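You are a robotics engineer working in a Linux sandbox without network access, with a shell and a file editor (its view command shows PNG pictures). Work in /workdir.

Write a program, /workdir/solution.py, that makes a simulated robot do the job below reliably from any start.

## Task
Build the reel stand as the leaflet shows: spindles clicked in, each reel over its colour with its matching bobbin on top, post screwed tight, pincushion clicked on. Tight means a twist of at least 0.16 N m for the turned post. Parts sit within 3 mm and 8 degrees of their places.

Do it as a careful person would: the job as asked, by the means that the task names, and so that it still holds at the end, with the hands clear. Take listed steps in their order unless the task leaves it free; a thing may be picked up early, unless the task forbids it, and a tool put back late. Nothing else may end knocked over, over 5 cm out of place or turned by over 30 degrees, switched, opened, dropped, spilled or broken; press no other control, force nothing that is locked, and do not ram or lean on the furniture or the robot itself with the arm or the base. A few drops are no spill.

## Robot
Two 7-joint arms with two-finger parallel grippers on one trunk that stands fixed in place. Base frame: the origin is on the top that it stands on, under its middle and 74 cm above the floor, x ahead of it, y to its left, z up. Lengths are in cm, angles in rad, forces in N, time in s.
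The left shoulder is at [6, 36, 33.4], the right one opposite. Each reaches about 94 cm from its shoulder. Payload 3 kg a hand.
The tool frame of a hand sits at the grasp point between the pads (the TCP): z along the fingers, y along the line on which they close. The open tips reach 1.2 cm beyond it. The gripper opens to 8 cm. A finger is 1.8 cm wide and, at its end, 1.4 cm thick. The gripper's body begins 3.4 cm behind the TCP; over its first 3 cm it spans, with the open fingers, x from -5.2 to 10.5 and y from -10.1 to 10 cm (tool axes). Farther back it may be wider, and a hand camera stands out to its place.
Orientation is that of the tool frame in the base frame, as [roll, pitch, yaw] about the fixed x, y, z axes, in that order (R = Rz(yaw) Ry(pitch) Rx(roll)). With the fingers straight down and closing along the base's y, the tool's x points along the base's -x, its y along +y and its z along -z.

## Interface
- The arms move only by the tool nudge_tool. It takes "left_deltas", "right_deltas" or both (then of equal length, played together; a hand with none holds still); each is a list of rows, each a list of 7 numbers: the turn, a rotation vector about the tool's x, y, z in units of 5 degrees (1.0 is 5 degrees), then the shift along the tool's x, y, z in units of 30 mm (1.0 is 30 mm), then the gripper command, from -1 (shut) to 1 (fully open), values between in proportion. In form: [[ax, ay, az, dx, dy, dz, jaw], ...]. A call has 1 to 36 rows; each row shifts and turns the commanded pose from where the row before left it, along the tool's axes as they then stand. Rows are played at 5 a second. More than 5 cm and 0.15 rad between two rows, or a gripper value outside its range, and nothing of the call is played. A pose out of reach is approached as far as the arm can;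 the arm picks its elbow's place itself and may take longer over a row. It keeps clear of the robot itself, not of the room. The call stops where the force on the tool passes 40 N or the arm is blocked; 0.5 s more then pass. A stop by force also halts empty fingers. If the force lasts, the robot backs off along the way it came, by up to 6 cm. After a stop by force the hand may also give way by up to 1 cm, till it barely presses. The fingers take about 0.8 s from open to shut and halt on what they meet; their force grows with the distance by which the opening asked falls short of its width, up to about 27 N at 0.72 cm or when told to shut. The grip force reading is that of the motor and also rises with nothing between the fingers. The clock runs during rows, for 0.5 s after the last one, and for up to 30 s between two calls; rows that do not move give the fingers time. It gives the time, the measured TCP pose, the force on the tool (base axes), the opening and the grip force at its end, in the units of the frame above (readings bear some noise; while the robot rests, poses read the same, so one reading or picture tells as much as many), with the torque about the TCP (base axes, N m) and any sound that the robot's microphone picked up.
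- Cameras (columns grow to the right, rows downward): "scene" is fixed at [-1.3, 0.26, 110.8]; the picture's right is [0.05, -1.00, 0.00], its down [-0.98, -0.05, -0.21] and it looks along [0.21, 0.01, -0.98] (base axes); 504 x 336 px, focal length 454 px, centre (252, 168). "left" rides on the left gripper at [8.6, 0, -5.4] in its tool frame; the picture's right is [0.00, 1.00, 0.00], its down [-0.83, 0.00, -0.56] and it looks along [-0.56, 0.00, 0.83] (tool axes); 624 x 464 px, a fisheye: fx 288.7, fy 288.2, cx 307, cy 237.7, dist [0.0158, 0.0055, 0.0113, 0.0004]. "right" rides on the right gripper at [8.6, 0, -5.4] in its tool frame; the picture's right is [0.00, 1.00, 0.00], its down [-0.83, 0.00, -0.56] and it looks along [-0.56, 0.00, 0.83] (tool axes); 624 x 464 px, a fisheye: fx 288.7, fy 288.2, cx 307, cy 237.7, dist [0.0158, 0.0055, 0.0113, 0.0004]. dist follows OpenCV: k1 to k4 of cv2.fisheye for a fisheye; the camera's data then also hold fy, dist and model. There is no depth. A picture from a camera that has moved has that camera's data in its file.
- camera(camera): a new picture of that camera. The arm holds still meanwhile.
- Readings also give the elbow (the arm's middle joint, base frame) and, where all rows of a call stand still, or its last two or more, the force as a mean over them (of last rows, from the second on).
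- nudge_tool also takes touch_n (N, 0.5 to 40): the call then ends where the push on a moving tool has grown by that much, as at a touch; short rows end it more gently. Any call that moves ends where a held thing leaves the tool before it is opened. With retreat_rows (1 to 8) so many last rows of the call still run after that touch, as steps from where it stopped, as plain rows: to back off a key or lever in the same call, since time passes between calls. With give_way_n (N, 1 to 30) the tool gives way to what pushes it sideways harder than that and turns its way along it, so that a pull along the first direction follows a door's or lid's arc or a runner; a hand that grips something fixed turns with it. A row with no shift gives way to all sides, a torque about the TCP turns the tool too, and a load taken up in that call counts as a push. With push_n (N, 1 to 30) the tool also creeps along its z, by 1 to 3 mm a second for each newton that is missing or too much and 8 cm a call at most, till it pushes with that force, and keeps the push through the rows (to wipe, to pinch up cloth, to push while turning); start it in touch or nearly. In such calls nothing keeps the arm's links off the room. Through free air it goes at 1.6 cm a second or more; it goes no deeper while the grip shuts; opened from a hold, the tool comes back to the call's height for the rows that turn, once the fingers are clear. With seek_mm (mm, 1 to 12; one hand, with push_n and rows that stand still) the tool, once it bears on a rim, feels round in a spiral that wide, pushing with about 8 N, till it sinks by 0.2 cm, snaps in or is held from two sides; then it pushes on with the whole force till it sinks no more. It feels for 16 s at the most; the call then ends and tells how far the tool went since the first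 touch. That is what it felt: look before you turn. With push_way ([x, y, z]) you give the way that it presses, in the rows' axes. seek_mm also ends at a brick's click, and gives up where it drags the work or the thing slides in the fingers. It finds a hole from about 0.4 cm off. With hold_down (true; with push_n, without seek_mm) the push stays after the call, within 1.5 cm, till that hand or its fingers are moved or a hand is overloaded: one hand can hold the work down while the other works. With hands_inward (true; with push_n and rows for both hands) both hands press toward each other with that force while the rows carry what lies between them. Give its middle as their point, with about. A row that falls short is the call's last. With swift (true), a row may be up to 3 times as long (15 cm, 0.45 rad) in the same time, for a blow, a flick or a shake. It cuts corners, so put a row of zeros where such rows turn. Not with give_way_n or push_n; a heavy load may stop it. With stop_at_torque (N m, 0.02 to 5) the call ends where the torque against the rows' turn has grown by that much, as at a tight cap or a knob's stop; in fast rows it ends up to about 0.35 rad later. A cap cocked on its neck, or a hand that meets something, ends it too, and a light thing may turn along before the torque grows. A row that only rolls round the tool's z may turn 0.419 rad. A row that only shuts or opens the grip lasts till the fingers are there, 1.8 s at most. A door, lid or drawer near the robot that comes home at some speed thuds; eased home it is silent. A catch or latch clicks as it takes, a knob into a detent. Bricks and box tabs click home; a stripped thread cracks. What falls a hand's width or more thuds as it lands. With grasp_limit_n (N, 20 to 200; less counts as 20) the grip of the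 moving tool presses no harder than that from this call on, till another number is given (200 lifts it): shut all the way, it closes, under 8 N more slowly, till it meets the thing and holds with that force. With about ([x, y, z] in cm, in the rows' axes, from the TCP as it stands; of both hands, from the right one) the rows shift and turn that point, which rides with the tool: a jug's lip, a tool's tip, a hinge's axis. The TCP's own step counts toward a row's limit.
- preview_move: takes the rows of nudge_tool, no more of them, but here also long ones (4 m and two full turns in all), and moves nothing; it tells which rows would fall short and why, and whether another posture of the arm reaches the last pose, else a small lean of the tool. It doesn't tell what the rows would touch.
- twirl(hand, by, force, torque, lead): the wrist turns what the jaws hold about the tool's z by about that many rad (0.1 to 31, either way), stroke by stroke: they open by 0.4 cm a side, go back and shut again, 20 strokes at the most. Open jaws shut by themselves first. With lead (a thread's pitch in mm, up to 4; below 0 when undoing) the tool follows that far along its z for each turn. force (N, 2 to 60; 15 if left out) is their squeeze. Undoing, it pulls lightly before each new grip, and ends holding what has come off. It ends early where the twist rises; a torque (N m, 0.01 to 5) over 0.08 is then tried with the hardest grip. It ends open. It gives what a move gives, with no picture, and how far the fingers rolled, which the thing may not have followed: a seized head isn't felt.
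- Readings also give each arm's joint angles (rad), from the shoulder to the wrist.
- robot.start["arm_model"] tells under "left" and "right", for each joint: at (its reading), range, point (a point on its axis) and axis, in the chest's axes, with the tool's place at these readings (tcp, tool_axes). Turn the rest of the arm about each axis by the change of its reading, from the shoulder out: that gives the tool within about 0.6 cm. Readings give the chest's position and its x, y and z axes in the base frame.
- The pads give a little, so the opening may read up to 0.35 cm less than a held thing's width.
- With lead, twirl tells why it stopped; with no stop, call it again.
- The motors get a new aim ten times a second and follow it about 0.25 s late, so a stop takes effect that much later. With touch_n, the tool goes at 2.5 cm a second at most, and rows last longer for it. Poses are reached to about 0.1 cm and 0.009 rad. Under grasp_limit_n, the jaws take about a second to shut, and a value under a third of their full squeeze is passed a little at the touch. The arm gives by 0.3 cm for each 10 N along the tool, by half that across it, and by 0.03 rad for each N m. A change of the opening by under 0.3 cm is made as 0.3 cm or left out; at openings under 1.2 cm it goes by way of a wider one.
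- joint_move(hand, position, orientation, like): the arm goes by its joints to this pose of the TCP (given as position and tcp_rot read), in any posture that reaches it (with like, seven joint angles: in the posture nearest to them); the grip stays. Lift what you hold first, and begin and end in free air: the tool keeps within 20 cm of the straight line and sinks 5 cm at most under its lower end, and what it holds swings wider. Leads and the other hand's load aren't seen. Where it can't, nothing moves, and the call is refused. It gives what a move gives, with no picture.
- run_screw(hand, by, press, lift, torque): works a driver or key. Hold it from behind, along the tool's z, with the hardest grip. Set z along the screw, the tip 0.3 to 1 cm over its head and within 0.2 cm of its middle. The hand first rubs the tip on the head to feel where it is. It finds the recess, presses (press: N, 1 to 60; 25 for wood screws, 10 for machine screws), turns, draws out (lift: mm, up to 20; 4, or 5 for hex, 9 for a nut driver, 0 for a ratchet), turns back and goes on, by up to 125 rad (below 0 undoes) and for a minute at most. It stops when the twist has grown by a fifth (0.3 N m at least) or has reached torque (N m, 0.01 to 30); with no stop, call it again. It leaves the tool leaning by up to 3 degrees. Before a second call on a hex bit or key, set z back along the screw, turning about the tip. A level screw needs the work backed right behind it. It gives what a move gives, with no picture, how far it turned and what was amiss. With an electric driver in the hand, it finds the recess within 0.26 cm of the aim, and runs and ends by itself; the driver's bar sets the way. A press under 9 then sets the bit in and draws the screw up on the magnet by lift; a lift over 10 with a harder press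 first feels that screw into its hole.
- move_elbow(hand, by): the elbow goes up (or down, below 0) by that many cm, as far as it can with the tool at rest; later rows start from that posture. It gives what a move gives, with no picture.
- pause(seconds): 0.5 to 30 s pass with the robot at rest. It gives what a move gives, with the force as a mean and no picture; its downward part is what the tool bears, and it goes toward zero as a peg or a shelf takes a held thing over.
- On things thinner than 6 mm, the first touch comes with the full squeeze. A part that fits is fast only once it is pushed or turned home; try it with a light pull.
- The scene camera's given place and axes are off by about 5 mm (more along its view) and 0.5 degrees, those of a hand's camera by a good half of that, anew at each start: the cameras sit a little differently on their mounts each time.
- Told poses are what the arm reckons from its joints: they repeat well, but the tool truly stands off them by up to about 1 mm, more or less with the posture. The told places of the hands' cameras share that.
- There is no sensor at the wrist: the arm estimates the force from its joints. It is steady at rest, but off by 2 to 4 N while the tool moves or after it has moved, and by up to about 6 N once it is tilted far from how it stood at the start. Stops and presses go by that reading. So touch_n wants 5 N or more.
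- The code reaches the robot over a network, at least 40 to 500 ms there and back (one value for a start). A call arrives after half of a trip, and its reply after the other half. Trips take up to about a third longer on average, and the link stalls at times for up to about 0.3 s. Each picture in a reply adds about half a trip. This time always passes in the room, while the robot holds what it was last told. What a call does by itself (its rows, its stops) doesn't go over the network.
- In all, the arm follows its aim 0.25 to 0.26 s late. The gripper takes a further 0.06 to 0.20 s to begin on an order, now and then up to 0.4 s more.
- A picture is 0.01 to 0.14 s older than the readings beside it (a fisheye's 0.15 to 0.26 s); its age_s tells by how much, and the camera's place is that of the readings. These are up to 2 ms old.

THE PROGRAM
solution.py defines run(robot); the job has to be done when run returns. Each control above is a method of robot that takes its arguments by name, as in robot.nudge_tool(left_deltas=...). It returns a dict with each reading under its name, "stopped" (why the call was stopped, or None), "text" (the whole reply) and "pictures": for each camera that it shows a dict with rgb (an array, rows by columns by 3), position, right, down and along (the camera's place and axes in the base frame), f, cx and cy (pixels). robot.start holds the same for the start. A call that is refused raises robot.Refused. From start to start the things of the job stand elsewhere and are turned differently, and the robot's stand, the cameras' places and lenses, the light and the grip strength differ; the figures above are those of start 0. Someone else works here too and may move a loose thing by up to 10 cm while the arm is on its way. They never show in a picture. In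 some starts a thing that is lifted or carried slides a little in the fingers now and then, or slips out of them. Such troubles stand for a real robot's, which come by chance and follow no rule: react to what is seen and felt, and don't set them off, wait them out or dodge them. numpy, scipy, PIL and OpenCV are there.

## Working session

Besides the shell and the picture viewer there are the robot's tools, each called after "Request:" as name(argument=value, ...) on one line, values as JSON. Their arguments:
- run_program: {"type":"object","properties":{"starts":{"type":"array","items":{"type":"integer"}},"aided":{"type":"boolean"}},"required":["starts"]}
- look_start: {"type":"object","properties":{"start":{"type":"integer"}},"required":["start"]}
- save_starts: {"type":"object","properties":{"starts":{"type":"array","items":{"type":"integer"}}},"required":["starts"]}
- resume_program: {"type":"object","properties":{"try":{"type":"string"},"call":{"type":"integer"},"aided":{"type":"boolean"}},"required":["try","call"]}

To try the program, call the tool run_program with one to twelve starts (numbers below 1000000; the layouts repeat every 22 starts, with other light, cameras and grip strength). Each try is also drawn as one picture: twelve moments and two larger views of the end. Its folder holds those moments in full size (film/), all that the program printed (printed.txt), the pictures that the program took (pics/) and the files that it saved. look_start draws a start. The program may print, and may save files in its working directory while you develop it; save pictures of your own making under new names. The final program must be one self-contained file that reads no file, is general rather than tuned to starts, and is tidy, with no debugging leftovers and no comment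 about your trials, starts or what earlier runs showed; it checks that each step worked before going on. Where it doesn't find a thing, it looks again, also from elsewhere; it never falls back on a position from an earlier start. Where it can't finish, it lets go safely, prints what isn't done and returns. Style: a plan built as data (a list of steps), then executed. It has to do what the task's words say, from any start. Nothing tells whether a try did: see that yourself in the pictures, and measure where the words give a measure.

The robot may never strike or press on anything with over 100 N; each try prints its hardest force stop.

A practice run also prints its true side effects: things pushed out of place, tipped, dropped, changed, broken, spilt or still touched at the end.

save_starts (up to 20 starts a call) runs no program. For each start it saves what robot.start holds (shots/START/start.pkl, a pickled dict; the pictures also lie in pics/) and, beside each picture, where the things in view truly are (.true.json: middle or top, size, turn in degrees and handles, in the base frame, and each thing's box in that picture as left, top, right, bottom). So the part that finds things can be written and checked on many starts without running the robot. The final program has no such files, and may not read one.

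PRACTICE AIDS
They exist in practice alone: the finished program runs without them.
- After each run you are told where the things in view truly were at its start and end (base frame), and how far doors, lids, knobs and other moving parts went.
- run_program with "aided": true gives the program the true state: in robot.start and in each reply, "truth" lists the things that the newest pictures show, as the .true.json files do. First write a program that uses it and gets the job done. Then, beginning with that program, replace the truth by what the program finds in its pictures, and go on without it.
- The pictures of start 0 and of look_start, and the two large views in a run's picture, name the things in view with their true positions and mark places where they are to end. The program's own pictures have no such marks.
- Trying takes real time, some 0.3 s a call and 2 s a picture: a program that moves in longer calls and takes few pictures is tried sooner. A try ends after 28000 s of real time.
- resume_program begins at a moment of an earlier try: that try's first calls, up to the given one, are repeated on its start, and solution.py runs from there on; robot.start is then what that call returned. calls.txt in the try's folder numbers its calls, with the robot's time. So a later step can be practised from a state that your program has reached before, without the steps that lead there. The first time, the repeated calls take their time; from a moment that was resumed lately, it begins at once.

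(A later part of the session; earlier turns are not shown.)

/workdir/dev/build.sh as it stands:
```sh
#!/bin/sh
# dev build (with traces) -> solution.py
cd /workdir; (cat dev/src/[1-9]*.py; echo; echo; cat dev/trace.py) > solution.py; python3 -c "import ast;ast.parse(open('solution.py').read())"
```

```bash
cd /workdir; cat dev/src/60_bench.py
```

```text
# ---------------------------------------------------------------- the table and what is on it

SKYLINE = 14.5
# How sure a finder has to be: where a part is expected, in a search, and to end a search in all attitudes early.
LIKELY, SURE, CERTAIN = 0.42, 0.52, 0.73
# Rounds of places to look from, as the left hand's x, y, z and yaw; the right hand takes their mirror images.
LOOKOUTS = [[(26, 27, 26, 0.0), (26, 8, 26, 0.0)],
            [(36, 30, 27, -1.2), (32, -14, 27, -1.6)],
            [(38, 22, 29, -2.6), (24, -4, 22, -2.9)]]


class Bench:
    """Knows where the things are, keeps that up to date, and moves the arms among them."""

    def __init__(self, robot):
        self.arms = [Arm(robot, "left"), Arm(robot, "right")]
        self.base, self.leaflet, self.rack, self.post = Thing(BASE), Thing(LEAFLET), Thing(RACK), Thing(POST)
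        self.parts = [Thing(CUSHION, "red"), *(Thing(shape, colour) for shape in (REEL, BOBBIN) for colour in SOCKETS),
                      *(Thing(SPINDLE, pose=standing(*slot), on=self.rack) for slot in RACK_SLOTS), self.post]

    def things(self, *without):
        return [thing for thing in [self.base, self.leaflet, self.rack, *self.parts]
                if (thing.on or thing).known and thing not in without]

    def loose(self):
        """The parts that are neither in a hand nor in the rack or the base."""
        return [part for part in self.parts if not part.on and all(arm.load is not part for arm in self.arms)]

    def cloud(self, *without):
        return np.vstack([thing.cloud for thing in self.things(*without)] + [np.zeros((0, 3))])

    def obstacles(self, part, pose):
        """What a hand has to keep clear of with the part at that pose: all but the parts that share its axis."""
        mates = [other for other in self.parts if other.on and np.linalg.norm((other.pose.at - pose.at)[:2]) < 0.5]
        return self.cloud(part, *mates)

    def floor(self, point):
        """The height of the table, the base or the rack under a point."""
        cloud = self.cloud(self.leaflet, *self.parts)
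        under = (np.linalg.norm((cloud - point)[:, :2], axis=1) < 0.6) & (cloud[:, 2] < point[2])
        return cloud[under, 2].max(initial=0.0)

    def group(self, thing):
        """A thing with the parts that sit in it."""
        return [thing] + [part for part in self.parts if part.on is thing]

    def put(self, thing, pose):
        """Notes where a thing is, together with what sits in it."""
        change = pose * thing.pose.inverse()
        for member in self.group(thing):
            member.pose = change * member.pose
        thing.known = True

    def vacancies(self, shape):
        """The empty places that a wooden part of that shape can stand in, each as a thing and a place on it."""
        places = {SPINDLE: [*((self.base, socket - TENON * UP) for socket in SOCKETS.values()),
                            *((self.rack, np.array(slot)) for slot in RACK_SLOTS)],
                  POST: [(self.base, np.array(STUD))]}.get(shape, [])
        taken = [part.pose.at for part in self.things() if part.shape is shape]
        return [(carrier, seat) for carrier, seat in places
                if carrier.known and all(np.linalg.norm(carrier.pose.outer(seat) - foot) > 1.5 for foot in taken)]

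    def free_spots(self, part):
        """Places on the table, well apart, with room round them for both a hand and the part; the best come first."""
        spots = table_grid(2.0, (14, 46), (-34, 35))
        room = cKDTree(self.cloud(part)[:, :2]).query(spots[:, :2])[0]
        inner = np.min([np.linalg.norm(spots - arm.foot, axis=1) for arm in self.arms], axis=0)
        merit = np.minimum(room, 7.0) - 0.06 * np.linalg.norm(spots - part.pose.at * [1, 1, 0], axis=1)
        good = (room > part.shape.radius + 2.0) & (inner > 21) & (np.linalg.norm(spots, axis=1) > 18)
        chosen = []
        for spot in spots[good][np.argsort(-merit[good])]:
            if all(np.linalg.norm(spot - other) > 4 for other in chosen):
                chosen.append(spot)
        return chosen

    @staticmethod
    def climb(arm, pose, height):
        """Two waypoints from a pose up to that height; near the other arm's foot, the upper one draws back from it."""
        if pose.at[2] > height - 1:
            return [pose, at_height(pose, max(height, pose.at[2]))]
        away = (pose.at - arm.other_foot) * [1, 1, 0]
        return [at_height(pose, max(height - SKYLINE / 2, pose.at[2])),
                at_height(pose, height).moved(unit(away) * np.clip(26 - np.linalg.norm(away), 0, 5))]

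    def route(self, arm, goal, beyond=()):
        """Waypoints up and across to above the goal, and those down to it, if all are within reach."""
        cloud = self.cloud(arm.load)
        for rise, via in itertools.product((0, 7), ([], [(30, 0)], [(38, 24 * arm.sign)])):
            height = SKYLINE + max(arm.hanging(arm.pose), arm.hanging(goal)) + rise
            (knee, start), (slope, end) = (self.climb(arm, pose, height) for pose in (arm.pose, goal))
            stops = [start] + [Pose(np.array([x, y, pose.at[2]]), pose.axes) for x, y in via for pose in (start, end)]
            across = [pose for pair in zip(stops, stops[1:] + [end]) for pose in arm.sweep(*pair)]
            if (min(clearance(pose, arm.asked, cloud) for pose in steps_along(start, across, 4.0, 0.4)) > 1.0
                    and min(clearance(pose, arm.asked, cloud) for pose in steps_along(knee, [start], 1.5)) > 0.1
                    and arm.reaches([knee, start, *across, slope, goal, *beyond])):
                return [knee, start, *across], [slope, goal]
        return [], []

    def park(self, arm):
        if np.linalg.norm(arm.pose.at - arm.home.at) > 3:
            arm.travel(*(self.route(arm, arm.home)[0] or [*self.climb(arm, arm.pose, 38), arm.home]))

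    def go(self, arm, goal, beyond=()):
        """Takes the hand to the goal, or above it if it is low, with the other arm out of the way.

        Gives the waypoints that lead down to the goal, or none if there is no way.
        """
        for other in self.arms:
            if other is not arm:
                self.park(other)
        way, descent = self.route(arm, goal, beyond)
        return descent if way and arm.move(*way) else []

    def approach(self, arm, hover, hand, aim, beyond=()):
        """Brings the hand down to `hover` on its way to `hand`, having looked from above; tells if it could."""
        descent = self.go(arm, hover, [hand, *beyond])
        if not descent:
            return False
        self.check(aim, arm.look())
        cloud = self.cloud(arm.load)
        if min(clearance(pose, arm.asked, cloud) for pose in steps_along(arm.pose, descent, 1.5)) < 0.05:
            raise Trouble("something has come into the hand's way")
        return arm.move(*descent, touch_n=12)

    def survey(self, lookouts, arms):
        return [arm.look() for arm in arms for x, y, z, yaw in lookouts
                if self.go(arm, hand_pose([x, y * arm.sign, z], yaw * arm.sign, -0.25))]

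    def look_round(self, place):
        """Views of a place from all round, by the arm that gets there more easily or else by both."""
        views = []
        for arm in sorted(self.arms, key=lambda arm: abs(np.linalg.norm((place - arm.foot)[:2]) - 48)):
            if len(views) < 3 and not arm.load:
                arm.asked, neutral = 8.0, arm.bearing(Pose(place)) - arm.sign * np.pi / 4
                views += [arm.look() for twist in (-2.3, -0.8, 0.8, 2.3)
                          if self.go(arm, hand_pose([*place[:2], 20], neutral + twist, -0.2))]
        return views

    def find(self, thing, views, within=None):
        """Looks in these views for a thing that stands on the table, and notes its pose; tells if it was found."""
        others = self.things(*self.group(thing))
        slots = [thing.pose.inner(part.pose.at) for part in self.group(thing)[1:]]
        if thing is self.base:
            pose, sureness = find_base(views)
        elif thing is self.leaflet:
            pose, sureness = find_leaflet(views, others)
        elif thing is self.rack and slots:
            pose, sureness = find_rack(views, slots, others)
        elif thing.shape in (RACK, SPINDLE):
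            return False
        else:
            pose, sureness = find_standing(views, thing, others, within)
        note('find', thing.name, len(views), within, pose.at.round(2), (pose.at - thing.pose.at).round(2), round(sureness, 2))
        if sureness > SURE:
            self.put(thing, pose)
        return sureness > SURE

    def search(self, thing, views, arms=None):
        """Looks for a thing in these views, and adds new ones from more and more sides till it is found."""
        if views and self.find(thing, views):
            return
        for lookouts in LOOKOUTS[bool(views):]:
            new = self.survey(lookouts, arms or self.arms)
            views += new
            if new and (self.find(thing, views) or self.find(thing, new)):
                return
        raise Trouble(f"the {thing.name} is nowhere to be seen")

    def recover(self, part):
        """Looks for a lost part, however it lies: round the place where it was last, then all over the table."""
        last = np.clip(part.pose.at, (14, -36, 0), (46, 36, 0))
        holes = [carrier.pose.outer(seat + TENON * UP) for carrier, seat in self.vacancies(part.shape)]
        others, found = self.things(part), [(None, SURE)]
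        for place in [last, *sorted(table_grid(22, (19, 42), (-26, 27)) + [0, 4, 0], key=lambda place: np.linalg.norm(place - last))]:
            views = self.look_round(place)
            dump(self, part, views)
            if len(views) > 1:
                found.append(find_fallen(views, part, others, place, holes))
                if part is self.post:
                    found.append(find_standing(views, replace(part, pose=Pose(place)), others, 16))
            pose, sureness = max(found, key=lambda pair: pair[1])
            note('RECOVER', part.name, place, len(views), found[-1][1], pose and (replace(part, pose=pose).middle, pose.axis), sureness)
            if sureness > CERTAIN:
                break
        if pose is None:
            raise Trouble(f"the {part.name} is nowhere to be seen")
        self.put(part, pose)

    def catch_up(self):
        """Finds whatever has been lost sight of."""
        for thing in (self.base, self.rack):
            if not thing.known and (thing is self.base or self.group(thing)[1:]):
                self.search(thing, [])
        for part in self.loose():
            if not part.known:
                self.recover(part)

    def set_up(self):
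        """Looks over the table with both hands, calibrates their cameras and finds every thing."""
        for arm in self.arms:
            arm.travel(at_height(arm.pose, max(arm.pose.at[2], 38)), arm.home)
        views = []
        for arm in self.arms:
            own = []
            for thing in (self.base, self.leaflet):
                self.search(thing, own, [arm])
            middle = self.base.pose.outer(SOCKETS["yellow"] * np.array([1, 0, 0]))
            near = [arm.look() for yaw, z in ((0.9, 17), (0, 16), (-0.9, 17), (-1.8, 17), (-2.7, 20))
                    if self.go(arm, hand_pose(middle + z * UP, yaw * arm.sign))]
            arm.mount = calibrate(own + near)
            views += own
        for thing in [self.base, self.leaflet, *(part for part in self.parts if part.colour), self.rack, self.post]:
            self.search(thing, views)

    def confirm(self, thing, view):
        """Corrects a thing's pose from a close view; tells whether it is about where it was."""
        group = self.group(thing)
        if thing in self.parts:
            pose, sureness = find_again(view, thing, self.things(thing))
        else:
            copies = [replace(member) for member in group]
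            sureness = fit([view], copies, self.things(*group), LEVEL if thing is self.base else FLAT)
            pose = copies[0].pose
        note('confirm', thing.name, (pose.at - thing.pose.at).round(2), round(sureness, 2))
        there = sureness > (LIKELY if thing in self.parts else SURE)
        if there:
            self.put(thing, pose)
        return there

    def check(self, aim, view):
        """Makes sure that the thing aimed at has stayed where it was, and follows up the parts near the hand."""
        if aim:
            before = aim.pose
            if not self.confirm(aim, view):
                aim.known = aim.pose.axis[2] > 0.99 and self.find(aim, [view], 12.0)
                raise Trouble(f"the {aim.name} is not where it was")
            if np.linalg.norm(aim.pose.at - before.at) > 1.0:
                raise Trouble(f"the {aim.name} has shifted")
        for part in self.loose():
            others = self.things(part)
            if (part is not aim and np.linalg.norm((part.pose.at - view.tool.at)[:2]) < 20
                    and open_to_view(view, part.cloud, others).all()
                    and rate([view], part, part.pose.at[None], part.pose.axes, others)[0] < 0.3
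                    and find_again(view, part, others)[1] < 0.3):
                self.find(part, [view], 11.0)
```

```bash
cd /workdir; cat dev/src/70_job.py
```

```text
# ---------------------------------------------------------------- the job

@dataclass(frozen=True, eq=False)
class Step:
    """What is done with which part, where its foot ends on the base, and how far above that it meets its mate."""
    label: str
    action: str
    shape: Lathe = None
    colour: str = ""
    seat: np.ndarray = None
    entry: float = 0.0


UPPER_ROW, LOWER_ROW = ("green", "yellow", "red"), ("pink", "purple", "blue")
REEL_SEAT, SPINDLE_TIP, THREAD = COLLAR_TOP - TENON, SPINDLE.height - TENON, 0.35
PLAN = [
    Step("table looked over", "look_over"),
    *(Step(f"spindle clicked into the {colour} socket", "click", SPINDLE, "", SOCKETS[colour] - TENON * UP, TENON)
      for colour in LOWER_ROW + UPPER_ROW),
    *(Step(f"{colour} {shape.name} on its spindle", "rest", shape, colour, SOCKETS[colour] + rise * UP, SPINDLE_TIP - rise)
      for row in (UPPER_ROW, LOWER_ROW) for shape, rise in ((REEL, REEL_SEAT), (BOBBIN, REEL_SEAT + REEL.height))
      for colour in row),
    Step("post set on the stud", "rest", POST, "", STUD + THREAD * UP, 1.05),
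    Step("post screwed tight", "screw", POST, "", np.array(STUD)),
    Step("pincushion clicked onto the post", "click", CUSHION, "red", STUD + SHOULDER * UP, 1.0),
    Step("hands clear", "withdraw"),
]
TRIES = 8

# Ways to take a part, plainest first: the hand's tilt, and how far the part is ahead of and beside the TCP.
# The tilted ones reach parts that stand close to an arm's foot, and serve to right those that lie.
TAKES = [(0, 0, 0), (0, 0.5, 0), (0, -0.5, 0), (0.3, 0, 0), (0.45, 0.3, 0), (0.55, 0.6, 0), (-0.4, 0, 0), (-0.7, 0, 0),
         (-0.9, -0.5, 0), (0.55, 0.6, 2.2), (0.55, 0.6, -2.2), (-0.9, -0.5, 2.6), (-0.9, -0.5, -2.6)]
# The least room round the hand and the most strain on the arm: as wanted, and as put up with.
LIMITS = [(0.3, 1.05), (0.1, 1.25)]
SPINS = np.arange(0, 2 * np.pi, np.pi / 24)
# Where a part is tried, along the tool's x and y, when it keeps landing on the rim of its mate.
PROBES = [(0, 0), (0, 0), (0.15, 0), (-0.15, 0), (0, 0.13), (0, -0.13), (0.3, 0), (-0.3, 0)]


def spun(pose, hold):
    """The hand's poses that have the part at that pose, turned every way about the vertical."""
    return [pose.moved(0, spin * UP) * hold.inverse() for spin in SPINS]


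def alike(first, second):
    return np.linalg.norm(first.at - second.at) < 1.0 and np.linalg.norm(spin_between(first, second)) < 0.25


class Builder:
    """Carries out the steps of the plan."""

    def __init__(self, robot):
        self.bench = Bench(robot)
        self.failures = (Trouble, robot.Refused)
        self.tried = []

    def options(self, arm, hands, opening, cloud, limits):
        """A few of the hand's poses that keep within the limits and differ from each other; the best come first."""
        rated = []
        for hand in hands:
            strain = arm.strain(hand)
            repeated = limits is LIMITS[0] and any(alike(hand, other) for other in self.tried)
            if strain < limits[1] and headroom(hand, opening) > -0.2 and not repeated:
                room = min(clearance(hand.moved(lift * UP), opening, cloud) for lift in (0, 2))
                if room > limits[0]:
                    rated.append((min(room, 1.2) - 0.6 * strain - 0.05 * abs(arm.twist(hand)), hand))
        chosen = []
        for _, hand in sorted(rated, key=lambda option: -option[0]):
            if not any(alike(hand, other) for other in chosen):
                chosen.append(hand)
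        return chosen[:5]

    def takes(self, part, limits):
        """Yields ways to grip the part, each as an arm, its pose, its opening and the part's pose.

        Those come first with which the hand has to tilt least to have the part upright.
        """
        bench, shape, groups = self.bench, part.shape, {}
        ends = [part.pose, part.pose * Pose(shape.height * UP, turn([np.pi, 0, 0]))][:1 + shape.reversible]
        floor = bench.floor(part.pose.outer(shape.waist * UP))
        for (rank, (tilt, ahead, beside)), yaw, pose in itertools.product(enumerate(TAKES), SPINS, ends):
            hand, opening = hand_pose(np.zeros(3), yaw, tilt), min(shape.width + 1.7 + 2 * abs(beside), 8.0)
            slant = abs(slant_of(hand.inverse() * pose))
            if abs(hand.axes[:, 1] @ pose.axis) < 0.15 and slant < (1.7 if shape.reversible else 2.4):
                station = np.interp(slant, (0.1, 0.5), (shape.grip, shape.waist))
                hand = hand.moved(pose.outer(station * UP) - turn(yaw * UP) @ [ahead, beside, 0])
                hand = hand.moved(max(floor + 0.13 - headroom(hand, opening), 0) * UP)
                groups.setdefault((round(slant / 0.15) + 5 * (beside != 0), rank, opening, pose), []).append(hand)
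        cloud = bench.obstacles(part, part.pose)
        for (*_, opening, pose), hands in sorted(groups.items(), key=lambda group: group[0][:2]):
            for arm in sorted(bench.arms, key=lambda arm: arm.sign * pose.at[1]):
                for hand in self.options(arm, hands, opening, cloud[cloud[:, 2] > floor + 0.1], limits):
                    yield arm, hand, opening, pose

    def grasp(self, parts):
        """Grips the first of these parts that a hand can get at; gives the arm."""
        bench = self.bench
        for limits, part in itertools.product(LIMITS, parts):
            for arm, hand, arm.asked, part.pose in self.takes(part, limits):
                take, planned = part.pose.inverse() * hand, hand
                if bench.approach(arm, at_height(hand, part.top + 2.6), hand, part.on or part, [hand.moved(10 * UP)]):
                    note('take', part.name, arm.side, 'tilt', round(slant_of(hand.inverse()), 2), 'slant', round(slant_of(take.inverse()), 2), take.at, 'yaw', round(yaw_of(hand), 2), 'room', round(clearance(hand, arm.asked, bench.cloud(part)), 2), 'strain', round(arm.strain(hand), 2))
                    bench.check(part.on or part, arm.look())
                    hand = at_height(part.pose * take, planned.at[2])
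                    self.tried.append(hand)
                    arm.travel(at_height(hand, arm.pose.at[2] - 0.6), step=1.0)
                    arm.move(hand, step=0.6, touch_n=8)
                    if np.linalg.norm(arm.pose.at - hand.at) > 0.4:
                        raise Trouble(f"the hand met something on its way to the {part.name}")
                    arm.grip(part)
                    self.tried.pop()
                    return arm
        raise Trouble(f"no hand can get at the {parts[0].name}")

    def carry(self, arm, hands, above, aim=None, limits=LIMITS):
        """Brings the hand with its load to that height above one of these poses; tells whether there was a way."""
        opening, cloud = arm.load.shape.width + 1.1, self.bench.obstacles(arm.load, hands[0] * arm.hold)
        return any(self.bench.approach(arm, hand.moved(above * UP), hand, aim)
                   for limit in limits for hand in self.options(arm, hands, opening, cloud, limit))

    def check_hold(self, arm, least):
        """Finds how the held part sits: its sideways place, and its whole pose if it has slid by `least` or more."""
        view, part, frame = arm.look(), arm.load, arm.pose

        def refine(thing):
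            return fit([view], [thing], [], (0.3, 0.2, 0.3, 0.01, 0.05, 1e-4), frame=frame)

        seen = replace(part)
        quality = refine(seen)
        note('held', arm.hold.at, (frame.inverse() * seen.pose).at - arm.hold.at, (frame.inverse() * seen.pose).axis, round(quality, 2))
        if quality < 0.75:
            shifts = np.array([(x, 0, z) for x in np.arange(-1.2, 1.3, 0.1) for z in np.arange(-1.5, 1.6, 0.1)])
            swung = [frame * Pose(np.zeros(3), turn([0, pitch, 0])) * arm.hold for pitch in np.arange(-0.5, 0.51, 0.04)]
            guesses = [(pose.axes, pose.at + shifts @ frame.axes.T) for pose in swung]
            pose, _ = best_fit([view], part, guesses, [], refine, 8)
            seen = max(seen, replace(part, pose=pose), key=refine)
            quality = refine(seen)
            note('SLID', (frame.inverse() * seen.pose).at - arm.hold.at, (frame.inverse() * seen.pose).axis, round(quality, 2))
        if quality > SURE:
            hold = frame.inverse() * seen.pose
            if np.linalg.norm(seen.cloud - part.cloud, axis=1).max() < least:
                hold = arm.hold.moved((hold.at - arm.hold.at) * [0, 1, 0])
            arm.hold, part.pose = hold, frame * hold
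        return view

    def insert(self, arm, carrier, seat, entry, short):
        """Slips the held part into or over its mate on the base or the rack, till it is `short` above its seat.

        Tells whether the hand had a way there.
        """
        part = arm.load
        if not self.carry(arm, spun(carrier.pose * Pose(seat), arm.hold), entry + 1.5, carrier):
            return False
        for count, probe in enumerate(PROBES):
            self.bench.check(carrier, self.check_hold(arm, 0.25 if part.colour and not count else 0.0))
            foot = carrier.pose.outer(seat) + arm.pose.axes[:, :2] @ probe * [1, 1, 0]
            seated = Pose(foot, turn(np.cross(part.pose.axis, UP)) @ part.pose.axes) * arm.hold.inverse()
            if (arm.move(seated.moved((entry + 0.9) * UP), seated.moved((entry + 0.3) * UP), step=0.5, touch_n=8)
                    and arm.move(seated.moved((entry - 0.5) * UP), step=0.15, touch_n=7)):
                arm.move(seated.moved(short * UP), step=0.4, touch_n=7)
            note('engaged at', (arm.pose.at - seated.at).round(2), probe)
            if (arm.pose.at - seated.at)[2] < short + 0.4:
                return True
            arm.travel(at_height(arm.pose, seated.at[2] + entry + 1.3), step=0.6)
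        self.tried.append(seated)
        raise Trouble(f"the {part.name} did not slip into place")

    @staticmethod
    def let_go(arm):
        part, arm.load = arm.load, None
        arm.jaws(min(arm.opening + 1.2, 8.0))
        arm.travel(at_height(arm.pose, max(part.top, arm.pose.at[2]) + 3.0), step=1.2)

    @staticmethod
    def lower(arm):
        """Lowers the held part till it rests on what is under it."""
        down = arm.pose.moved(-arm.load.cloud[:, 2].min() * UP)
        if arm.move(down.moved(0.6 * UP), step=0.5, touch_n=8):
            arm.move(down, step=0.15, touch_n=6)

    def can_right(self, part, pose):
        """Whether the part, lying at that pose, has room round it and can be taken so as to be stood up."""
        lying = replace(part, pose=pose)
        if not clear_of(lying.cloud, self.bench.things(part), 1.5).all():
            return False
        best = next(self.takes(lying, LIMITS[0]), None)
        return best is not None and abs(slant_of(best[1].inverse() * best[3])) < 1.1

    def set_down(self, arm):
        """Puts the held part on a free spot: upright, or so nearly that it rights itself, or else lying."""
        part, shape, slant = arm.load, arm.load.shape, slant_of(arm.hold)
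        rights_itself = 0.6 * np.arctan2(shape.radius_at(0.1), shape.height / 2)
        for tilt in (np.pi / 2,) if shape is SPINDLE else (0.0, rights_itself, np.pi / 2):
            pose = hand_pose(np.zeros(3), 0, slant - np.copysign(tilt, slant)) * arm.hold
            centre = pose.outer(0.5 * shape.height * UP) * [1, 1, 0] + pose.outer(shape.cloud)[:, 2].min() * UP
            for spot in self.bench.free_spots(part):
                hands = [Pose(spot, turn(spin * UP)) * pose.moved(-centre) * arm.hold.inverse() for spin in SPINS]
                if tilt > rights_itself:
                    hands = [hand for hand in hands[::2] if self.can_right(part, hand * arm.hold)]
                if hands and self.carry(arm, hands, 1.8, limits=LIMITS[:1]):
                    note('set down', part.name, spot, 'tilt', tilt, 'slant', slant)
                    self.check_hold(arm, 0.25)
                    arm.travel(arm.pose.moved(0, np.cross(part.pose.axis, UP) * (tilt == 0)), step=0.5)
                    self.lower(arm)
                    self.let_go(arm)
                    part.pose = part.pose if tilt > rights_itself else Pose(part.pose.at * [1, 1, 0])
                    return
        raise Trouble(f"there is no free spot for the {part.name}")

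    def relay(self, arm, step):
        """Puts down a part that is held aslant, so that it can be taken again from above."""
        bench, part = self.bench, arm.load
        if part.shape is SPINDLE:
            slots = [vacancy for vacancy in bench.vacancies(SPINDLE) if vacancy[0] is bench.rack]
            for carrier, seat in [(bench.base, step.seat), *slots]:
                if self.insert(arm, carrier, seat, TENON, 0.3):
                    self.let_go(arm)
                    part.pose, part.on = carrier.pose * Pose(seat), carrier
                    return
        self.set_down(arm)

    def engaged(self, part, step):
        """Whether the part already is in or on the step's mate."""
        off = self.bench.base.pose.inner(part.pose.at) - step.seat
        return np.linalg.norm(off[:2]) < 0.4 and off[2] < 0.7 and part.pose.axis[2] > 0.99

    def bring(self, step, short):
        """Gives an arm that holds the step's part from above, engaged with its mate till `short` above its seat."""
        bench = self.bench

        def urgency(part):
            return clear_of(part.cloud, [bench.base], 0).all(), part.pose.axis[2] < 0.99

        for _ in range(5):
            bench.catch_up()
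            spare = [part for part in bench.parts if (part.shape, part.colour, part.placed) == (step.shape, step.colour, False)]
            arm = next((arm for arm in bench.arms if arm.load), None) or self.grasp(sorted(spare, key=urgency))
            from_above, axis = abs(slant_of(arm.hold)) < 0.2, arm.load.pose.axis
            if from_above and self.engaged(arm.load, step):
                return arm
            arm.travel(arm.pose.moved(2.5 * (axis if axis[2] > 0.7 else UP)), step=0.8)
            if from_above and self.insert(arm, bench.base, step.seat, step.entry, short):
                return arm
            self.relay(arm, step)
        raise Trouble(f"the {step.shape.name} can't be brought to its place")

    def verify(self, arm, part, step):
        """Makes sure from a picture, or from one of two more, that the part sits at the step's place."""
        bench = self.bench
        part.pose, part.on = bench.base.pose * Pose(step.seat), bench.base
        for swing in (0, 0.7, -0.7):
            if swing and not bench.go(arm, hand_pose(part.middle, yaw_of(arm.pose) + swing).moved(12 * UP)):
                continue
            view = arm.look()
            bench.confirm(bench.base, view)
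            seen = replace(part)
            quality = fit([view], [seen], bench.things(part), (0.1, 0.1, 3, 1e-4, 1e-4, 1e-4))
            note('DONE', step.label, (seen.pose.at - part.pose.at).round(2), round(quality, 2))
            if quality > LIKELY and np.linalg.norm(seen.pose.at - part.pose.at) < 0.3:
                return True
        return False

    def leave(self, arm, step):
        """Lets go of the part at its place and checks that it stays there."""
        part = arm.load
        self.let_go(arm)
        part.placed = self.verify(arm, part, step)
        if not part.placed:
            part.on, part.known = None, False
            raise Trouble(f"the {part.name} is not at its place")

    def strokes(self, opening):
        """For each arm, the widest turn about the post that keeps clear of the rest; the wider comes first."""
        bench, found = self.bench, []
        cloud, at = bench.cloud(bench.post), bench.base.pose.outer(STUD + 5.5 * UP)
        for arm in bench.arms:
            neutral = arm.bearing(Pose(at)) - arm.sign * np.pi / 4
            hands = [hand_pose(at, neutral + twist) for twist in np.arange(2.7, -2.7, -0.05)]
            runs = [list(run) for free, run in itertools.groupby(
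                hands, lambda hand: arm.strain(hand) < 1.0 and clearance(hand, opening, cloud) > 0.6) if free]
            if runs:
                run = max(runs, key=len)
                spare = max(len(run) - 37, 0) // 2
                found.append((len(run), arm, run[spare], run[-1 - spare]))
        return [stroke[1:] for stroke in sorted(found, key=lambda stroke: -stroke[0]) if stroke[0] > 16]

    @staticmethod
    def tighten(arm, first, last):
        """Turns the post stroke by stroke; tells whether it stopped the hand, and at once again with a new grip."""
        opening, turned, stopped = arm.asked, 0.0, False
        while turned < 45:
            arm.jaws(0.0)
            if arm.opening < 0.8 * POST.width:
                break
            arm.move(last, swing=0.055, stop_at_torque=(0.3 if turned < 33 else 0.22) + 0.04 * stopped)
            swung, again = np.linalg.norm(spin_between(first, arm.pose)), stopped
            turned, stopped = turned + max(swung, 0.5), "torque" in str(arm.reply["stopped"])
            note('swung', round(swung, 2), round(turned, 1), stopped)
            if again and stopped and swung < 0.45:
                return True
            arm.jaws(opening)
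            arm.travel(first)
        return False

    def look_over(self, _):
        self.bench.set_up()

    def rest(self, step):
        self.leave(self.bring(step, 0.1), step)

    def click(self, step):
        """Presses the part home, a little harder each time, till it is heard to snap in."""
        arm = self.bring(step, 0.4)
        for _ in range(24):
            if any(each.snapped for each in self.bench.arms):
                return self.leave(arm, step)
            if arm.force[2] < 36:
                arm.move(arm.pose.moved(-0.12 * UP))
        arm.travel(arm.pose.moved((step.entry + 2.5) * UP), step=0.6)
        raise Trouble(f"the {arm.load.name} did not click")

    def screw(self, step):
        bench, opening = self.bench, POST.width + 1.2
        bench.catch_up()
        for arm, first, last in self.strokes(opening):
            arm.asked, planned = opening, bench.base.pose
            if bench.approach(arm, at_height(first, bench.post.top + 2.6), first, bench.base, arm.sweep(first, last)):
                break
        else:
            raise Trouble("no hand has room to turn the post")
        bench.check(bench.base, arm.look())
        first, last = (bench.base.pose * planned.inverse() * hand for hand in (first, last))
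        note('stroke', arm.side, yaw_of(first), yaw_of(last))
        arm.travel(at_height(first, arm.pose.at[2] - 0.6), first, step=0.6, touch_n=8)
        tight = self.tighten(arm, first, last)
        arm.jaws(opening)
        arm.travel(at_height(arm.pose, bench.post.top + 3.0), step=1.2)
        if not (self.verify(arm, bench.post, step) and tight):
            raise Trouble("the post did not get tight")

    def withdraw(self, _):
        """Puts down what a hand may still hold, and parks both."""
        for arm in sorted(self.bench.arms, key=lambda arm: not arm.load):
            if arm.load:
                with contextlib.suppress(*self.failures):
                    self.set_down(arm)
            if arm.load:
                self.lower(arm)
                self.let_go(arm)
            self.bench.park(arm)

    def do(self, step):
        """Tries a step till it has worked; tells whether it has."""
        self.tried = []
        for arm in self.bench.arms:
            arm.snapped = False
        for _ in range(TRIES):
            try:
                getattr(self, step.action)(step)
                return True
            except self.failures as failure:
                print(f"{step.label}: {failure}")
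                note('TROUBLE', step.label, failure)
        return False


def run(robot):
    builder = Builder(robot)
    for index, step in enumerate(PLAN):
        if not builder.do(step):
            undone = [later.label for later in PLAN[index:-1]] + [PLAN[-1].label] * (not builder.do(PLAN[-1]))
            print("Not done:", "; ".join(undone))
            return
    print("The reel stand is built.")
```

```bash
cd /workdir; sh dev/build.sh; cat dev/resume.py; cat dev/exp.sh
```

```text
def resume(robot, done, mounts, rack=None):
    """dev: state after `done` steps of PLAN"""
    builder = Builder(robot); bench = builder.bench
    for arm, m in zip(bench.arms, mounts): arm.mount = np.array(m)
    for arm in bench.arms: arm.travel(at_height(arm.pose, 38), arm.home)
    views = []
    bench.search(bench.base, views); bench.search(bench.leaflet, views)
    if rack is not None: bench.put(bench.rack, standing(*rack))
    for step in PLAN[:done]:
        part = next(p for p in bench.parts if p.shape is step.shape and p.colour == step.colour and (p.on is not bench.base or step.action == 'screw'))
        part.pose, part.on = bench.base.pose * Pose(step.seat), bench.base
    for part in bench.loose(): bench.search(part, views)
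    return builder


def finish(builder, done):
    try:
        for step in PLAN[done:]:
            builder.do(step)
    except Trouble as trouble:
        print(trouble)
        [arm.look() for arm in builder.bench.arms]
        return
    for arm in builder.bench.arms:
        builder.bench.park(arm)
#!/bin/sh
cd /workdir; cat dev/src/[1-9]*.py dev/trace.py dev/resume.py - > solution.py; python3 -c "import ast;ast.parse(open('solution.py').read())"
```

Request:
run_program(starts=[44], aided=true)

```text
start 44: the program ran to its end; ended at 1180 s after 815 calls; force stops 1, the hardest at 40 N; side effects: none; picture: runs/032_start44/film.png
truly, at the start (base frame, cm): stepped base middle [26.5, -1.9, 2.4], turned -114.0 degrees; red reel middle [40.7, 17.8, 2.3], turned -166.0 degrees; red bobbin middle [13.9, -24.8, 0.6], turned -168.0 degrees; yellow reel middle [17.5, 18.3, 2.3], turned 157.0 degrees; yellow bobbin middle [18.3, -20.3, 0.6], turned -160.0 degrees; green reel middle [20.8, 35.1, 2.3], turned 166.0 degrees; green bobbin middle [26.2, -19.7, 0.6], turned 176.0 degrees; blue reel middle [20.6, 24.7, 2.3], turned -166.0 degrees; blue bobbin middle [28.7, -27.2, 0.6], turned 178.0 degrees; purple reel middle [30.9, 17.6, 2.3], turned 175.0 degrees; purple bobbin middle [24.3, -24.4, 0.6], turned 160.0 degrees; pink reel middle [27.4, 25.0, 2.3], turned 155.0 degrees; pink bobbin middle [42.9, -8.8, 0.6], turned 161.0 degrees; spindle middle [36.3, -23.2, 5.4], turned -163.0 degrees; spindle middle [37.5, -27.2, 5.4], turned -163.0 degrees; spindle middle [38.8, -31.3, 5.4], turned -163.0 degrees
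truly, at the end (base frame, cm): stepped base middle [26.3, -2.1, 2.4], turned -114.0 degrees; red reel middle [33.2, 6.0, 8.3], turned -169.0 degrees; red bobbin middle [33.2, 6.0, 11.1], turned 133.0 degrees; yellow reel middle [30.8, 0.4, 8.3], turned 133.0 degrees; yellow bobbin middle [30.7, 0.5, 11.1], turned -130.0 degrees; green reel middle [28.3, -5.0, 8.3], turned 138.0 degrees; green bobbin middle [28.3, -4.9, 11.1], turned 179.0 degrees; blue reel middle [27.8, 8.4, 5.9], turned -130.0 degrees; blue bobbin middle [27.8, 8.5, 8.7], turned -148.0 degrees; purple reel middle [25.4, 2.9, 5.9], turned -79.0 degrees; purple bobbin middle [25.3, 2.9, 8.7], turned 126.0 degrees; pink reel middle [22.9, -2.5, 5.9], turned -157.0 degrees; pink bobbin middle [22.8, -2.4, 8.7], turned 30.0 degrees; spindle middle [33.2, 6.0, 8.2], turned -150.0 degrees; spindle middle [30.8, 0.5, 8.2], turned -159.0 degrees; spindle middle [28.3, -4.9, 8.2], turned -154.0 degrees
The reel stand is built.
```

```bash
cd /workdir; grep -v '^   \[' runs/032_start44/log.txt | grep -v '^confirm' | cut -c1-170 | head -150
```

```text
find base 2 None [25.75 -2.39  0.  ] [25.75 -2.39  0.  ] 0.8
find leaflet 2 None [ 47.54 -11.19   0.  ] [ 47.54 -11.19   0.  ] 0.88
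mount [ 0.218  0.323  0.714 -0.004  0.    -0.005] 0.1881230523588503 7
find base 2 None [26.37 -2.52 -0.  ] [ 0.63 -0.12 -0.  ] 0.78
find leaflet 2 None [ 47.62 -10.66   0.  ] [ 0.08  0.53 -0.  ] 0.9
mount [ 0.003  0.229 -0.631  0.     0.001 -0.005] 0.23848248666970462 7
find base 4 None [26.4  -1.93 -0.  ] [ 0.03  0.59 -0.  ] 0.79
find leaflet 4 None [ 48.07 -10.08   0.  ] [0.45 0.58 0.  ] 0.91
find red pincushion 4 None [48.44 17.34 -0.  ] [48.44 17.34 -0.  ] 0.66
find red reel 4 None [40.65 17.78 -0.  ] [40.65 17.78 -0.  ] 0.68
find yellow reel 4 None [17.4  18.28 -0.  ] [17.4  18.28 -0.  ] 0.73
find green reel 4 None [20.65 35.18  0.  ] [20.65 35.18  0.  ] 0.73
find blue reel 4 None [20.47 24.72 -0.  ] [20.47 24.72 -0.  ] 0.72
find purple reel 4 None [30.93 17.56 -0.  ] [30.93 17.56 -0.  ] 0.66
find pink reel 4 None [27.33 25.08 -0.  ] [27.33 25.08 -0.  ] 0.73
find red bobbin 4 None [ 13.88 -24.91  -0.  ] [ 13.88 -24.91  -0.  ] 0.85
find yellow bobbin 4 None [ 18.3  -20.43  -0.  ] [ 18.3  -20.43  -0.  ] 0.83
find green bobbin 4 None [ 26.16 -19.78  -0.  ] [ 26.16 -19.78  -0.  ] 0.79
find blue bobbin 4 None [ 28.69 -27.29  -0.  ] [ 28.69 -27.29  -0.  ] 0.81
find purple bobbin 4 None [ 24.27 -24.54  -0.  ] [ 24.27 -24.54  -0.  ] 0.81
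find pink bobbin 4 None [42.91 -8.92 -0.  ] [42.91 -8.92 -0.  ] 0.66
find rack 4 None [ 39.54 -26.76  -0.  ] [ 39.54 -26.76  -0.  ] 0.77
find post 4 None [40.25 24.   -0.  ] [40.25 24.   -0.  ] 0.65
take spindle left tilt -0.0 slant -0.0 [-0.   0.   8.6] yaw -1.96 room 1.31 strain 0.82
held [0.063 0.    8.64 ] [-0.005 -0.068  0.054] [-0.007  0.003 -1.   ] 0.88
engaged at [0.01 0.01 0.43] (0, 0)
DONE spindle clicked into the pink socket [0.   0.02 0.02] 0.79
take spindle left tilt -0.0 slant 0.0 [0.  0.  8.6] yaw -1.96 room 1.46 strain 0.64
held [0.039 0.    8.62 ] [ 0.021 -0.079  0.031] [-0.001  0.005 -1.   ] 0.91
engaged at [-0.03  0.    0.41] (0, 0)
DONE spindle clicked into the purple socket [0.01 0.05 0.05] 0.94
take spindle left tilt -0.0 slant 0.0 [0.  0.  8.6] yaw -1.96 room 1.42 strain 0.47
held [-0.001 -0.     8.62 ] [ 0.021 -0.05   0.045] [-0.003  0.003 -1.   ] 0.95
engaged at [-0.04 -0.01  0.38] (0, 0)
DONE spindle clicked into the blue socket [0.01 0.05 0.08] 0.96
take spindle left tilt -0.0 slant 0.0 [0.  0.  8.6] yaw -1.96 room 1.96 strain 0.78
held [ 0.022 -0.     8.66 ] [ 0.03  -0.058 -0.023] [-0.006  0.002 -1.   ] 0.91
engaged at [-0.01  0.02  0.4 ] (0, 0)
DONE spindle clicked into the green socket [0.02 0.04 0.06] 0.86
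take spindle left tilt -0.0 slant 0.0 [0.  0.  8.6] yaw -1.83 room 2.32 strain 0.61
held [ 0.057 -0.     8.56 ] [ 0.02  -0.049  0.015] [-0.009  0.004 -1.   ] 0.92
engaged at [0.01 0.05 0.39] (0, 0)
DONE spindle clicked into the yellow socket [0.02 0.05 0.06] 0.81
take spindle left tilt -0.0 slant 0.0 [0.  0.  8.6] yaw -1.83 room 6.0 strain 0.43
held [0.048 0.    8.619] [ 0.055 -0.07   0.02 ] [-0.013  0.001 -1.   ] 0.91
engaged at [ 0.05 -0.01  0.36] (0, 0)
DONE spindle clicked into the red socket [0.   0.03 0.04] 0.89
take green reel right tilt 0.55 slant 0.55 [ 0.595 -0.078  3.4  ] yaw 3.01 room 1.38 strain 0.78
set down green reel [28. 34.  0.] tilt 0.0 slant 0.5479983865313871
held [ 1.252 -0.     3.254] [ 0.187  0.056 -0.288] [-0.53   0.002 -0.848] 0.92
take green reel right tilt 0.0 slant 0.0 [ 0.25  -0.433  4.2  ] yaw 2.09 room 3.09 strain 0.71
held [-0.503  0.     4.182] [ 0.133  0.02  -0.12 ] [-0.003 -0.    -1.   ] 0.9
engaged at [0.01 0.03 0.09] (0, 0)
DONE green reel on its spindle [ 0.02 -0.07  0.  ] 0.97
take yellow reel right tilt 0.0 slant 0.0 [0.  0.  4.2] yaw 2.09 room 1.91 strain 0.67
held [0.107 0.    4.18 ] [ 0.12  -0.003 -0.116] [-0.004  0.004 -1.   ] 0.92
engaged at [0.05 0.04 0.05] (0, 0)
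DONE yellow reel on its spindle [ 0.05 -0.06  0.01] 0.91
take red reel right tilt 0.0 slant 0.0 [0.  0.  4.2] yaw 1.83 room 1.49 strain 0.33
held [-0.021  0.     4.16 ] [-0.02   0.011 -0.107] [ 0.004  0.001 -1.   ] 0.93
engaged at [-0.01 -0.01  0.1 ] (0, 0)
DONE red reel on its spindle [-0.07  0.01 -0.01] 0.92
take green bobbin left tilt -0.0 slant -0.0 [0.  0.  1.4] yaw -1.96 room 1.55 strain 0.14
held [ 0.048 -0.     1.43 ] [-0.118 -0.045  0.08 ] [ 0.016  0.001 -1.   ] 0.98
engaged at [-0.04  0.04  0.1 ] (0, 0)
DONE green bobbin on its spindle [-0.02  0.02 -0.12] 0.91
take yellow bobbin left tilt -0.0 slant -0.0 [0.  0.  1.4] yaw -2.36 room 2.24 strain 0.86
held [-0.054  0.     1.36 ] [0.006 0.005 0.069] [ 0.005 -0.    -1.   ] 0.92
engaged at [-0.03  0.06  0.04] (0, 0)
DONE yellow bobbin on its spindle [-0.04  0.01 -0.02] 0.88
take red bobbin left tilt 0.55 slant 0.55 [0.554 0.23  1.669] yaw -2.75 room 1.12 strain 0.95
set down red bobbin [ 36. -14.   0.] tilt 0.0 slant 0.5510001257838915
held [0.281 0.    1.752] [ 0.01  -0.061  0.117] [-0.57  -0.    -0.822] 0.89
take red bobbin left tilt -0.0 slant -0.0 [0.  0.  1.4] yaw -1.7 room 1.98 strain 0.09
held [ 0.022 -0.     1.44 ] [-0.204 -0.028  0.107] [ 0.016 -0.    -1.   ] 1.0
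engaged at [0.03 0.05 0.12] (0, 0)
DONE red bobbin on its spindle [ 0.   -0.03 -0.03] 0.76
take pink reel right tilt 0.0 slant 0.0 [-0.   0.   4.2] yaw 2.09 room 1.26 strain 0.36
held [0.002 0.    4.12 ] [ 0.07   0.087 -0.121] [ 0.008 -0.001 -1.   ] 0.95
engaged at [ 0.01 -0.05  0.06] (0, 0)
DONE pink reel on its spindle [ 0.09 -0.04  0.02] 0.86
take purple reel right tilt 0.0 slant -0.0 [0.  0.  4.2] yaw 0.79 room 1.67 strain 0.13
held [-0.015  0.     4.16 ] [ 0.051  0.064 -0.096] [ 0.006 -0.004 -1.   ] 0.97
engaged at [ 0.   -0.01  0.04] (0, 0)
DONE purple reel on its spindle [ 0.06 -0.01  0.02] 0.93
take blue reel right tilt 0.0 slant 0.0 [ 0.25  -0.433  4.2  ] yaw 2.09 room 5.79 strain 1.03
held [-0.556  0.     4.203] [ 0.046  0.064 -0.095] [-0.003 -0.002 -1.   ] 0.96
engaged at [-0.   -0.05  0.08] (0, 0)
DONE blue reel on its spindle [-0.   -0.02 -0.02] 0.87
take pink bobbin left tilt 0.0 slant -0.0 [0.  0.  1.4] yaw -0.39 room 1.44 strain 0.09
held [-0.004 -0.     1.38 ] [-0.205 -0.041  0.004] [ 0.001  0.001 -1.   ] 0.92
engaged at [0.03 0.04 0.11] (0, 0)
DONE pink bobbin on its spindle [-0.02  0.03  0.04] 0.81
take purple bobbin left tilt -0.0 slant -0.0 [0.  0.  1.4] yaw -2.75 room 1.29 strain 0.6
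held [ 0.006 -0.     1.36 ] [-0.121 -0.018  0.082] [ 0.021 -0.    -1.   ] 0.96
engaged at [-0.   -0.03  0.05] (0, 0)
DONE purple bobbin on its spindle [ 0.   -0.02  0.02] 0.73
take blue bobbin left tilt -0.0 slant -0.0 [ 0.  -0.   1.4] yaw -1.96 room 2.75 strain 0.47
held [-0.061  0.     1.43 ] [-0.116 -0.033  0.061] [ 0.008  0.001 -1.   ] 0.94
engaged at [-0.03 -0.    0.08] (0, 0)
DONE blue bobbin on its spindle [-0.04  0.02  0.02] 0.8
take post right tilt 0.0 slant -0.0 [ 0.  -0.   4.6] yaw 1.83 room 5.57 strain 0.55
held [0.007 0.    4.62 ] [ 0.009  0.031 -0.037] [-0.004  0.    -1.   ] 0.86
engaged at [-0.1  -0.09  0.08] (0, 0)
DONE post set on the stud [-0.    0.01  0.02] 0.85
stroke right 1.6792413756890199 -0.1707586242244187
swung 1.84 1.8 False
swung 1.85 3.7 False
swung 1.84 5.5 False
swung 1.85 7.4 False
swung 1.85 9.2 False
swung 1.85 11.1 False
swung 1.85 12.9 False
swung 1.15 14.1 True
swung 1.85 15.9 False
swung 1.85 17.8 False
swung 1.85 19.6 False
swung 1.1 20.7 True
swung 1.85 22.6 False
swung 1.85 24.4 False
swung 0.6 25.0 True
swung 0.11 25.5 True
DONE post screwed tight [ 0.    0.01 -0.03] 0.8
take red pincushion right tilt -0.0 slant -0.0 [0.  0.  2.3] yaw 2.75 room 1.66 strain 0.51
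held [-0.047 -0.     2.42 ] [ 0.152  0.031 -0.316] [ 0.004 -0.    -1.   ] 0.75
SLID [ 0.158  0.031 -0.336] [ 0.008 -0.001 -1.   ] 0.78
engaged at [ 0.02 -0.03  0.41] (0, 0)
DONE pincushion clicked onto the post [ 0.03 -0.06  0.15] 0.93
```

View /workdir/runs/032_start44/film.png

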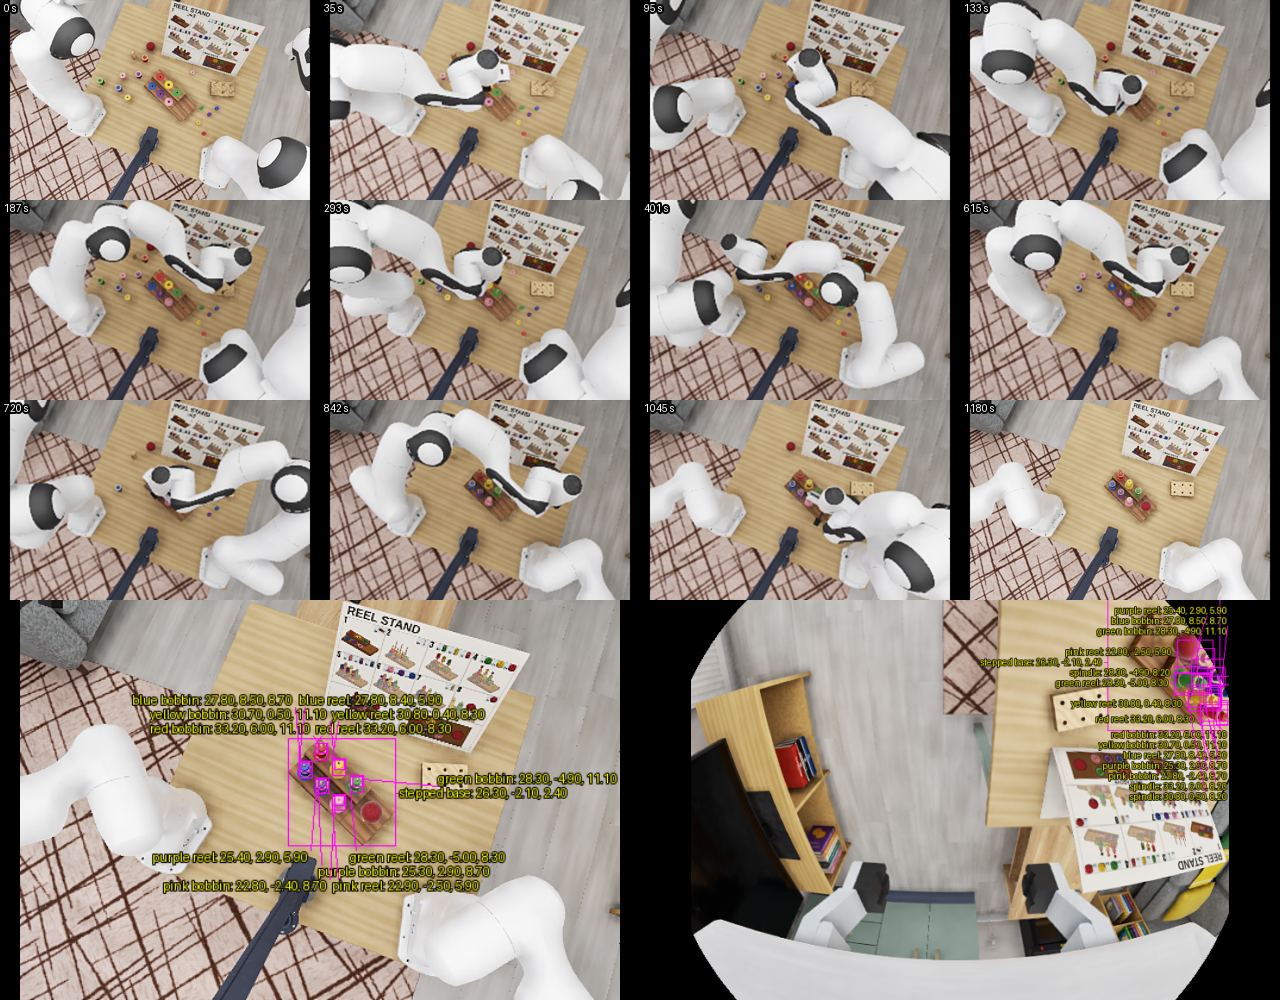

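```bash
cd /workdir; grep -n -i 'passed\|force on\|blocked\|stopped' runs/032_start44/log.txt | cut -c1-260 | head; grep -n '^   \[' runs/032_start44/log.txt | grep -v '}  *$' | grep -v '[0-9]   *$' | cut -c1-250 | head -40
```

```text
319:   [541.4] l [ 18.35 -20.54   6.7 ] err [ 0.05 -0.11  2.9 ] f [ 0.9  0.8 -1.3] tz 0.02 w 3.77 {'touch_n': 12} stopped in row 5 (left hand): the arm was blocked (arm near the robot's body); the command 
533:   [910.0] r [ 22.41 -10.82   7.36] err [-0.1  -0.09 -0.02] f [ 0.4 -0.7 -2.9] tz 0.09 w 2.73 {'touch_n': 7} stopped in row 2 (right hand): the force on the tool passed its limit at 40 N (the reading 
581:   [1030.8] r [ 22.33 -10.9    7.87] err [-0.01 -0.02  0.03] f [-1.1 -2.   0. ] tz 0.27 w 2.63 {'stop_at_torque': 0.3} stopped in row 22 (right hand): the torque grew by the amount asked; the commanded pose is 
601:   [1083.0] r [ 22.33 -10.92   7.87] err [-0.01 -0.04  0.03] f [-1.6 -1.3  5.6] tz 0.07 w 2.65 {'stop_at_torque': 0.3} stopped in row 22 (right hand): the torque grew by the amount asked; the commanded pose is 
616:   [1120.8] r [ 22.16 -10.97   7.86] err [-0.18 -0.09  0.02] f [-1.7 -0.2 -1. ] tz -0.16 w 2.6 {'stop_at_torque': 0.3} stopped in row 12 (right hand): the torque grew by the amount asked; the commanded pose is 
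621:   [1126.0] r [ 22.31 -10.86   7.81] err [-0.03  0.02 -0.03] f [-1.3 -1.4  1.3] tz -0.3 w 2.6 {'stop_at_torque': 0.33999999999999997} stopped in row 3 (right hand): the torque grew by the amount asked; the commanded pose is  
65:   [136.3] l [23.02 -2.29  9.66] err [-0.01  0.05  0.04] f [-0.7  1.6 13.3] tz 0.19 w 0.57   heard: snap
92:   [174.1] l [25.45  3.09  9.65] err [0.   0.05 0.04] f [-0.5  2.8 14.2] tz -0.06 w 0.57   heard: snap
118:   [212.8] l [27.88  8.67  9.63] err [0.03 0.02 0.  ] f [-0.4  3.2  9.6] tz -0.1 w 0.57   heard: snap
146:   [250.8] l [28.5  -4.74 12.03] err [0.03 0.05 0.03] f [-0.7  2.2 10.5] tz -0.06 w 0.57   heard: snap
176:   [289.5] l [30.94  0.7  11.93] err [0.03 0.01 0.01] f [ 0.1  4.6 18.8] tz 0.04 w 0.6   heard: snap
204:   [328.3] l [33.43  6.18 12.03] err [-0.02  0.    0.03] f [-1.1  2.5 15. ] tz 0.13 w 0.6   heard: snap
319:   [541.4] l [ 18.35 -20.54   6.7 ] err [ 0.05 -0.11  2.9 ] f [ 0.9  0.8 -1.3] tz 0.02 w 3.77 {'touch_n': 12} stopped in row 5 (left hand): the arm was blocked (arm near the robot's body); the command 
533:   [910.0] r [ 22.41 -10.82   7.36] err [-0.1  -0.09 -0.02] f [ 0.4 -0.7 -2.9] tz 0.09 w 2.73 {'touch_n': 7} stopped in row 2 (right hand): the force on the tool passed its limit at 40 N (the reading 
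581:   [1030.8] r [ 22.33 -10.9    7.87] err [-0.01 -0.02  0.03] f [-1.1 -2.   0. ] tz 0.27 w 2.63 {'stop_at_torque': 0.3} stopped in row 22 (right hand): the torque grew by the amount asked; the commanded pose is 
601:   [1083.0] r [ 22.33 -10.92   7.87] err [-0.01 -0.04  0.03] f [-1.6 -1.3  5.6] tz 0.07 w 2.65 {'stop_at_torque': 0.3} stopped in row 22 (right hand): the torque grew by the amount asked; the commanded pose is 
616:   [1120.8] r [ 22.16 -10.97   7.86] err [-0.18 -0.09  0.02] f [-1.7 -0.2 -1. ] tz -0.16 w 2.6 {'stop_at_torque': 0.3} stopped in row 12 (right hand): the torque grew by the amount asked; the commanded pose is 
621:   [1126.0] r [ 22.31 -10.86   7.81] err [-0.03  0.02 -0.03] f [-1.3 -1.4  1.3] tz -0.3 w 2.6 {'stop_at_torque': 0.33999999999999997} stopped in row 3 (right hand): the torque grew by the amount asked; the commanded pose is  
650:   [1170.3] r [ 22.28 -10.82  10.6 ] err [ 0.   -0.07  0.04] f [-3.3 -5.7 18. ] tz 0.05 w 5.15   heard: snap
```

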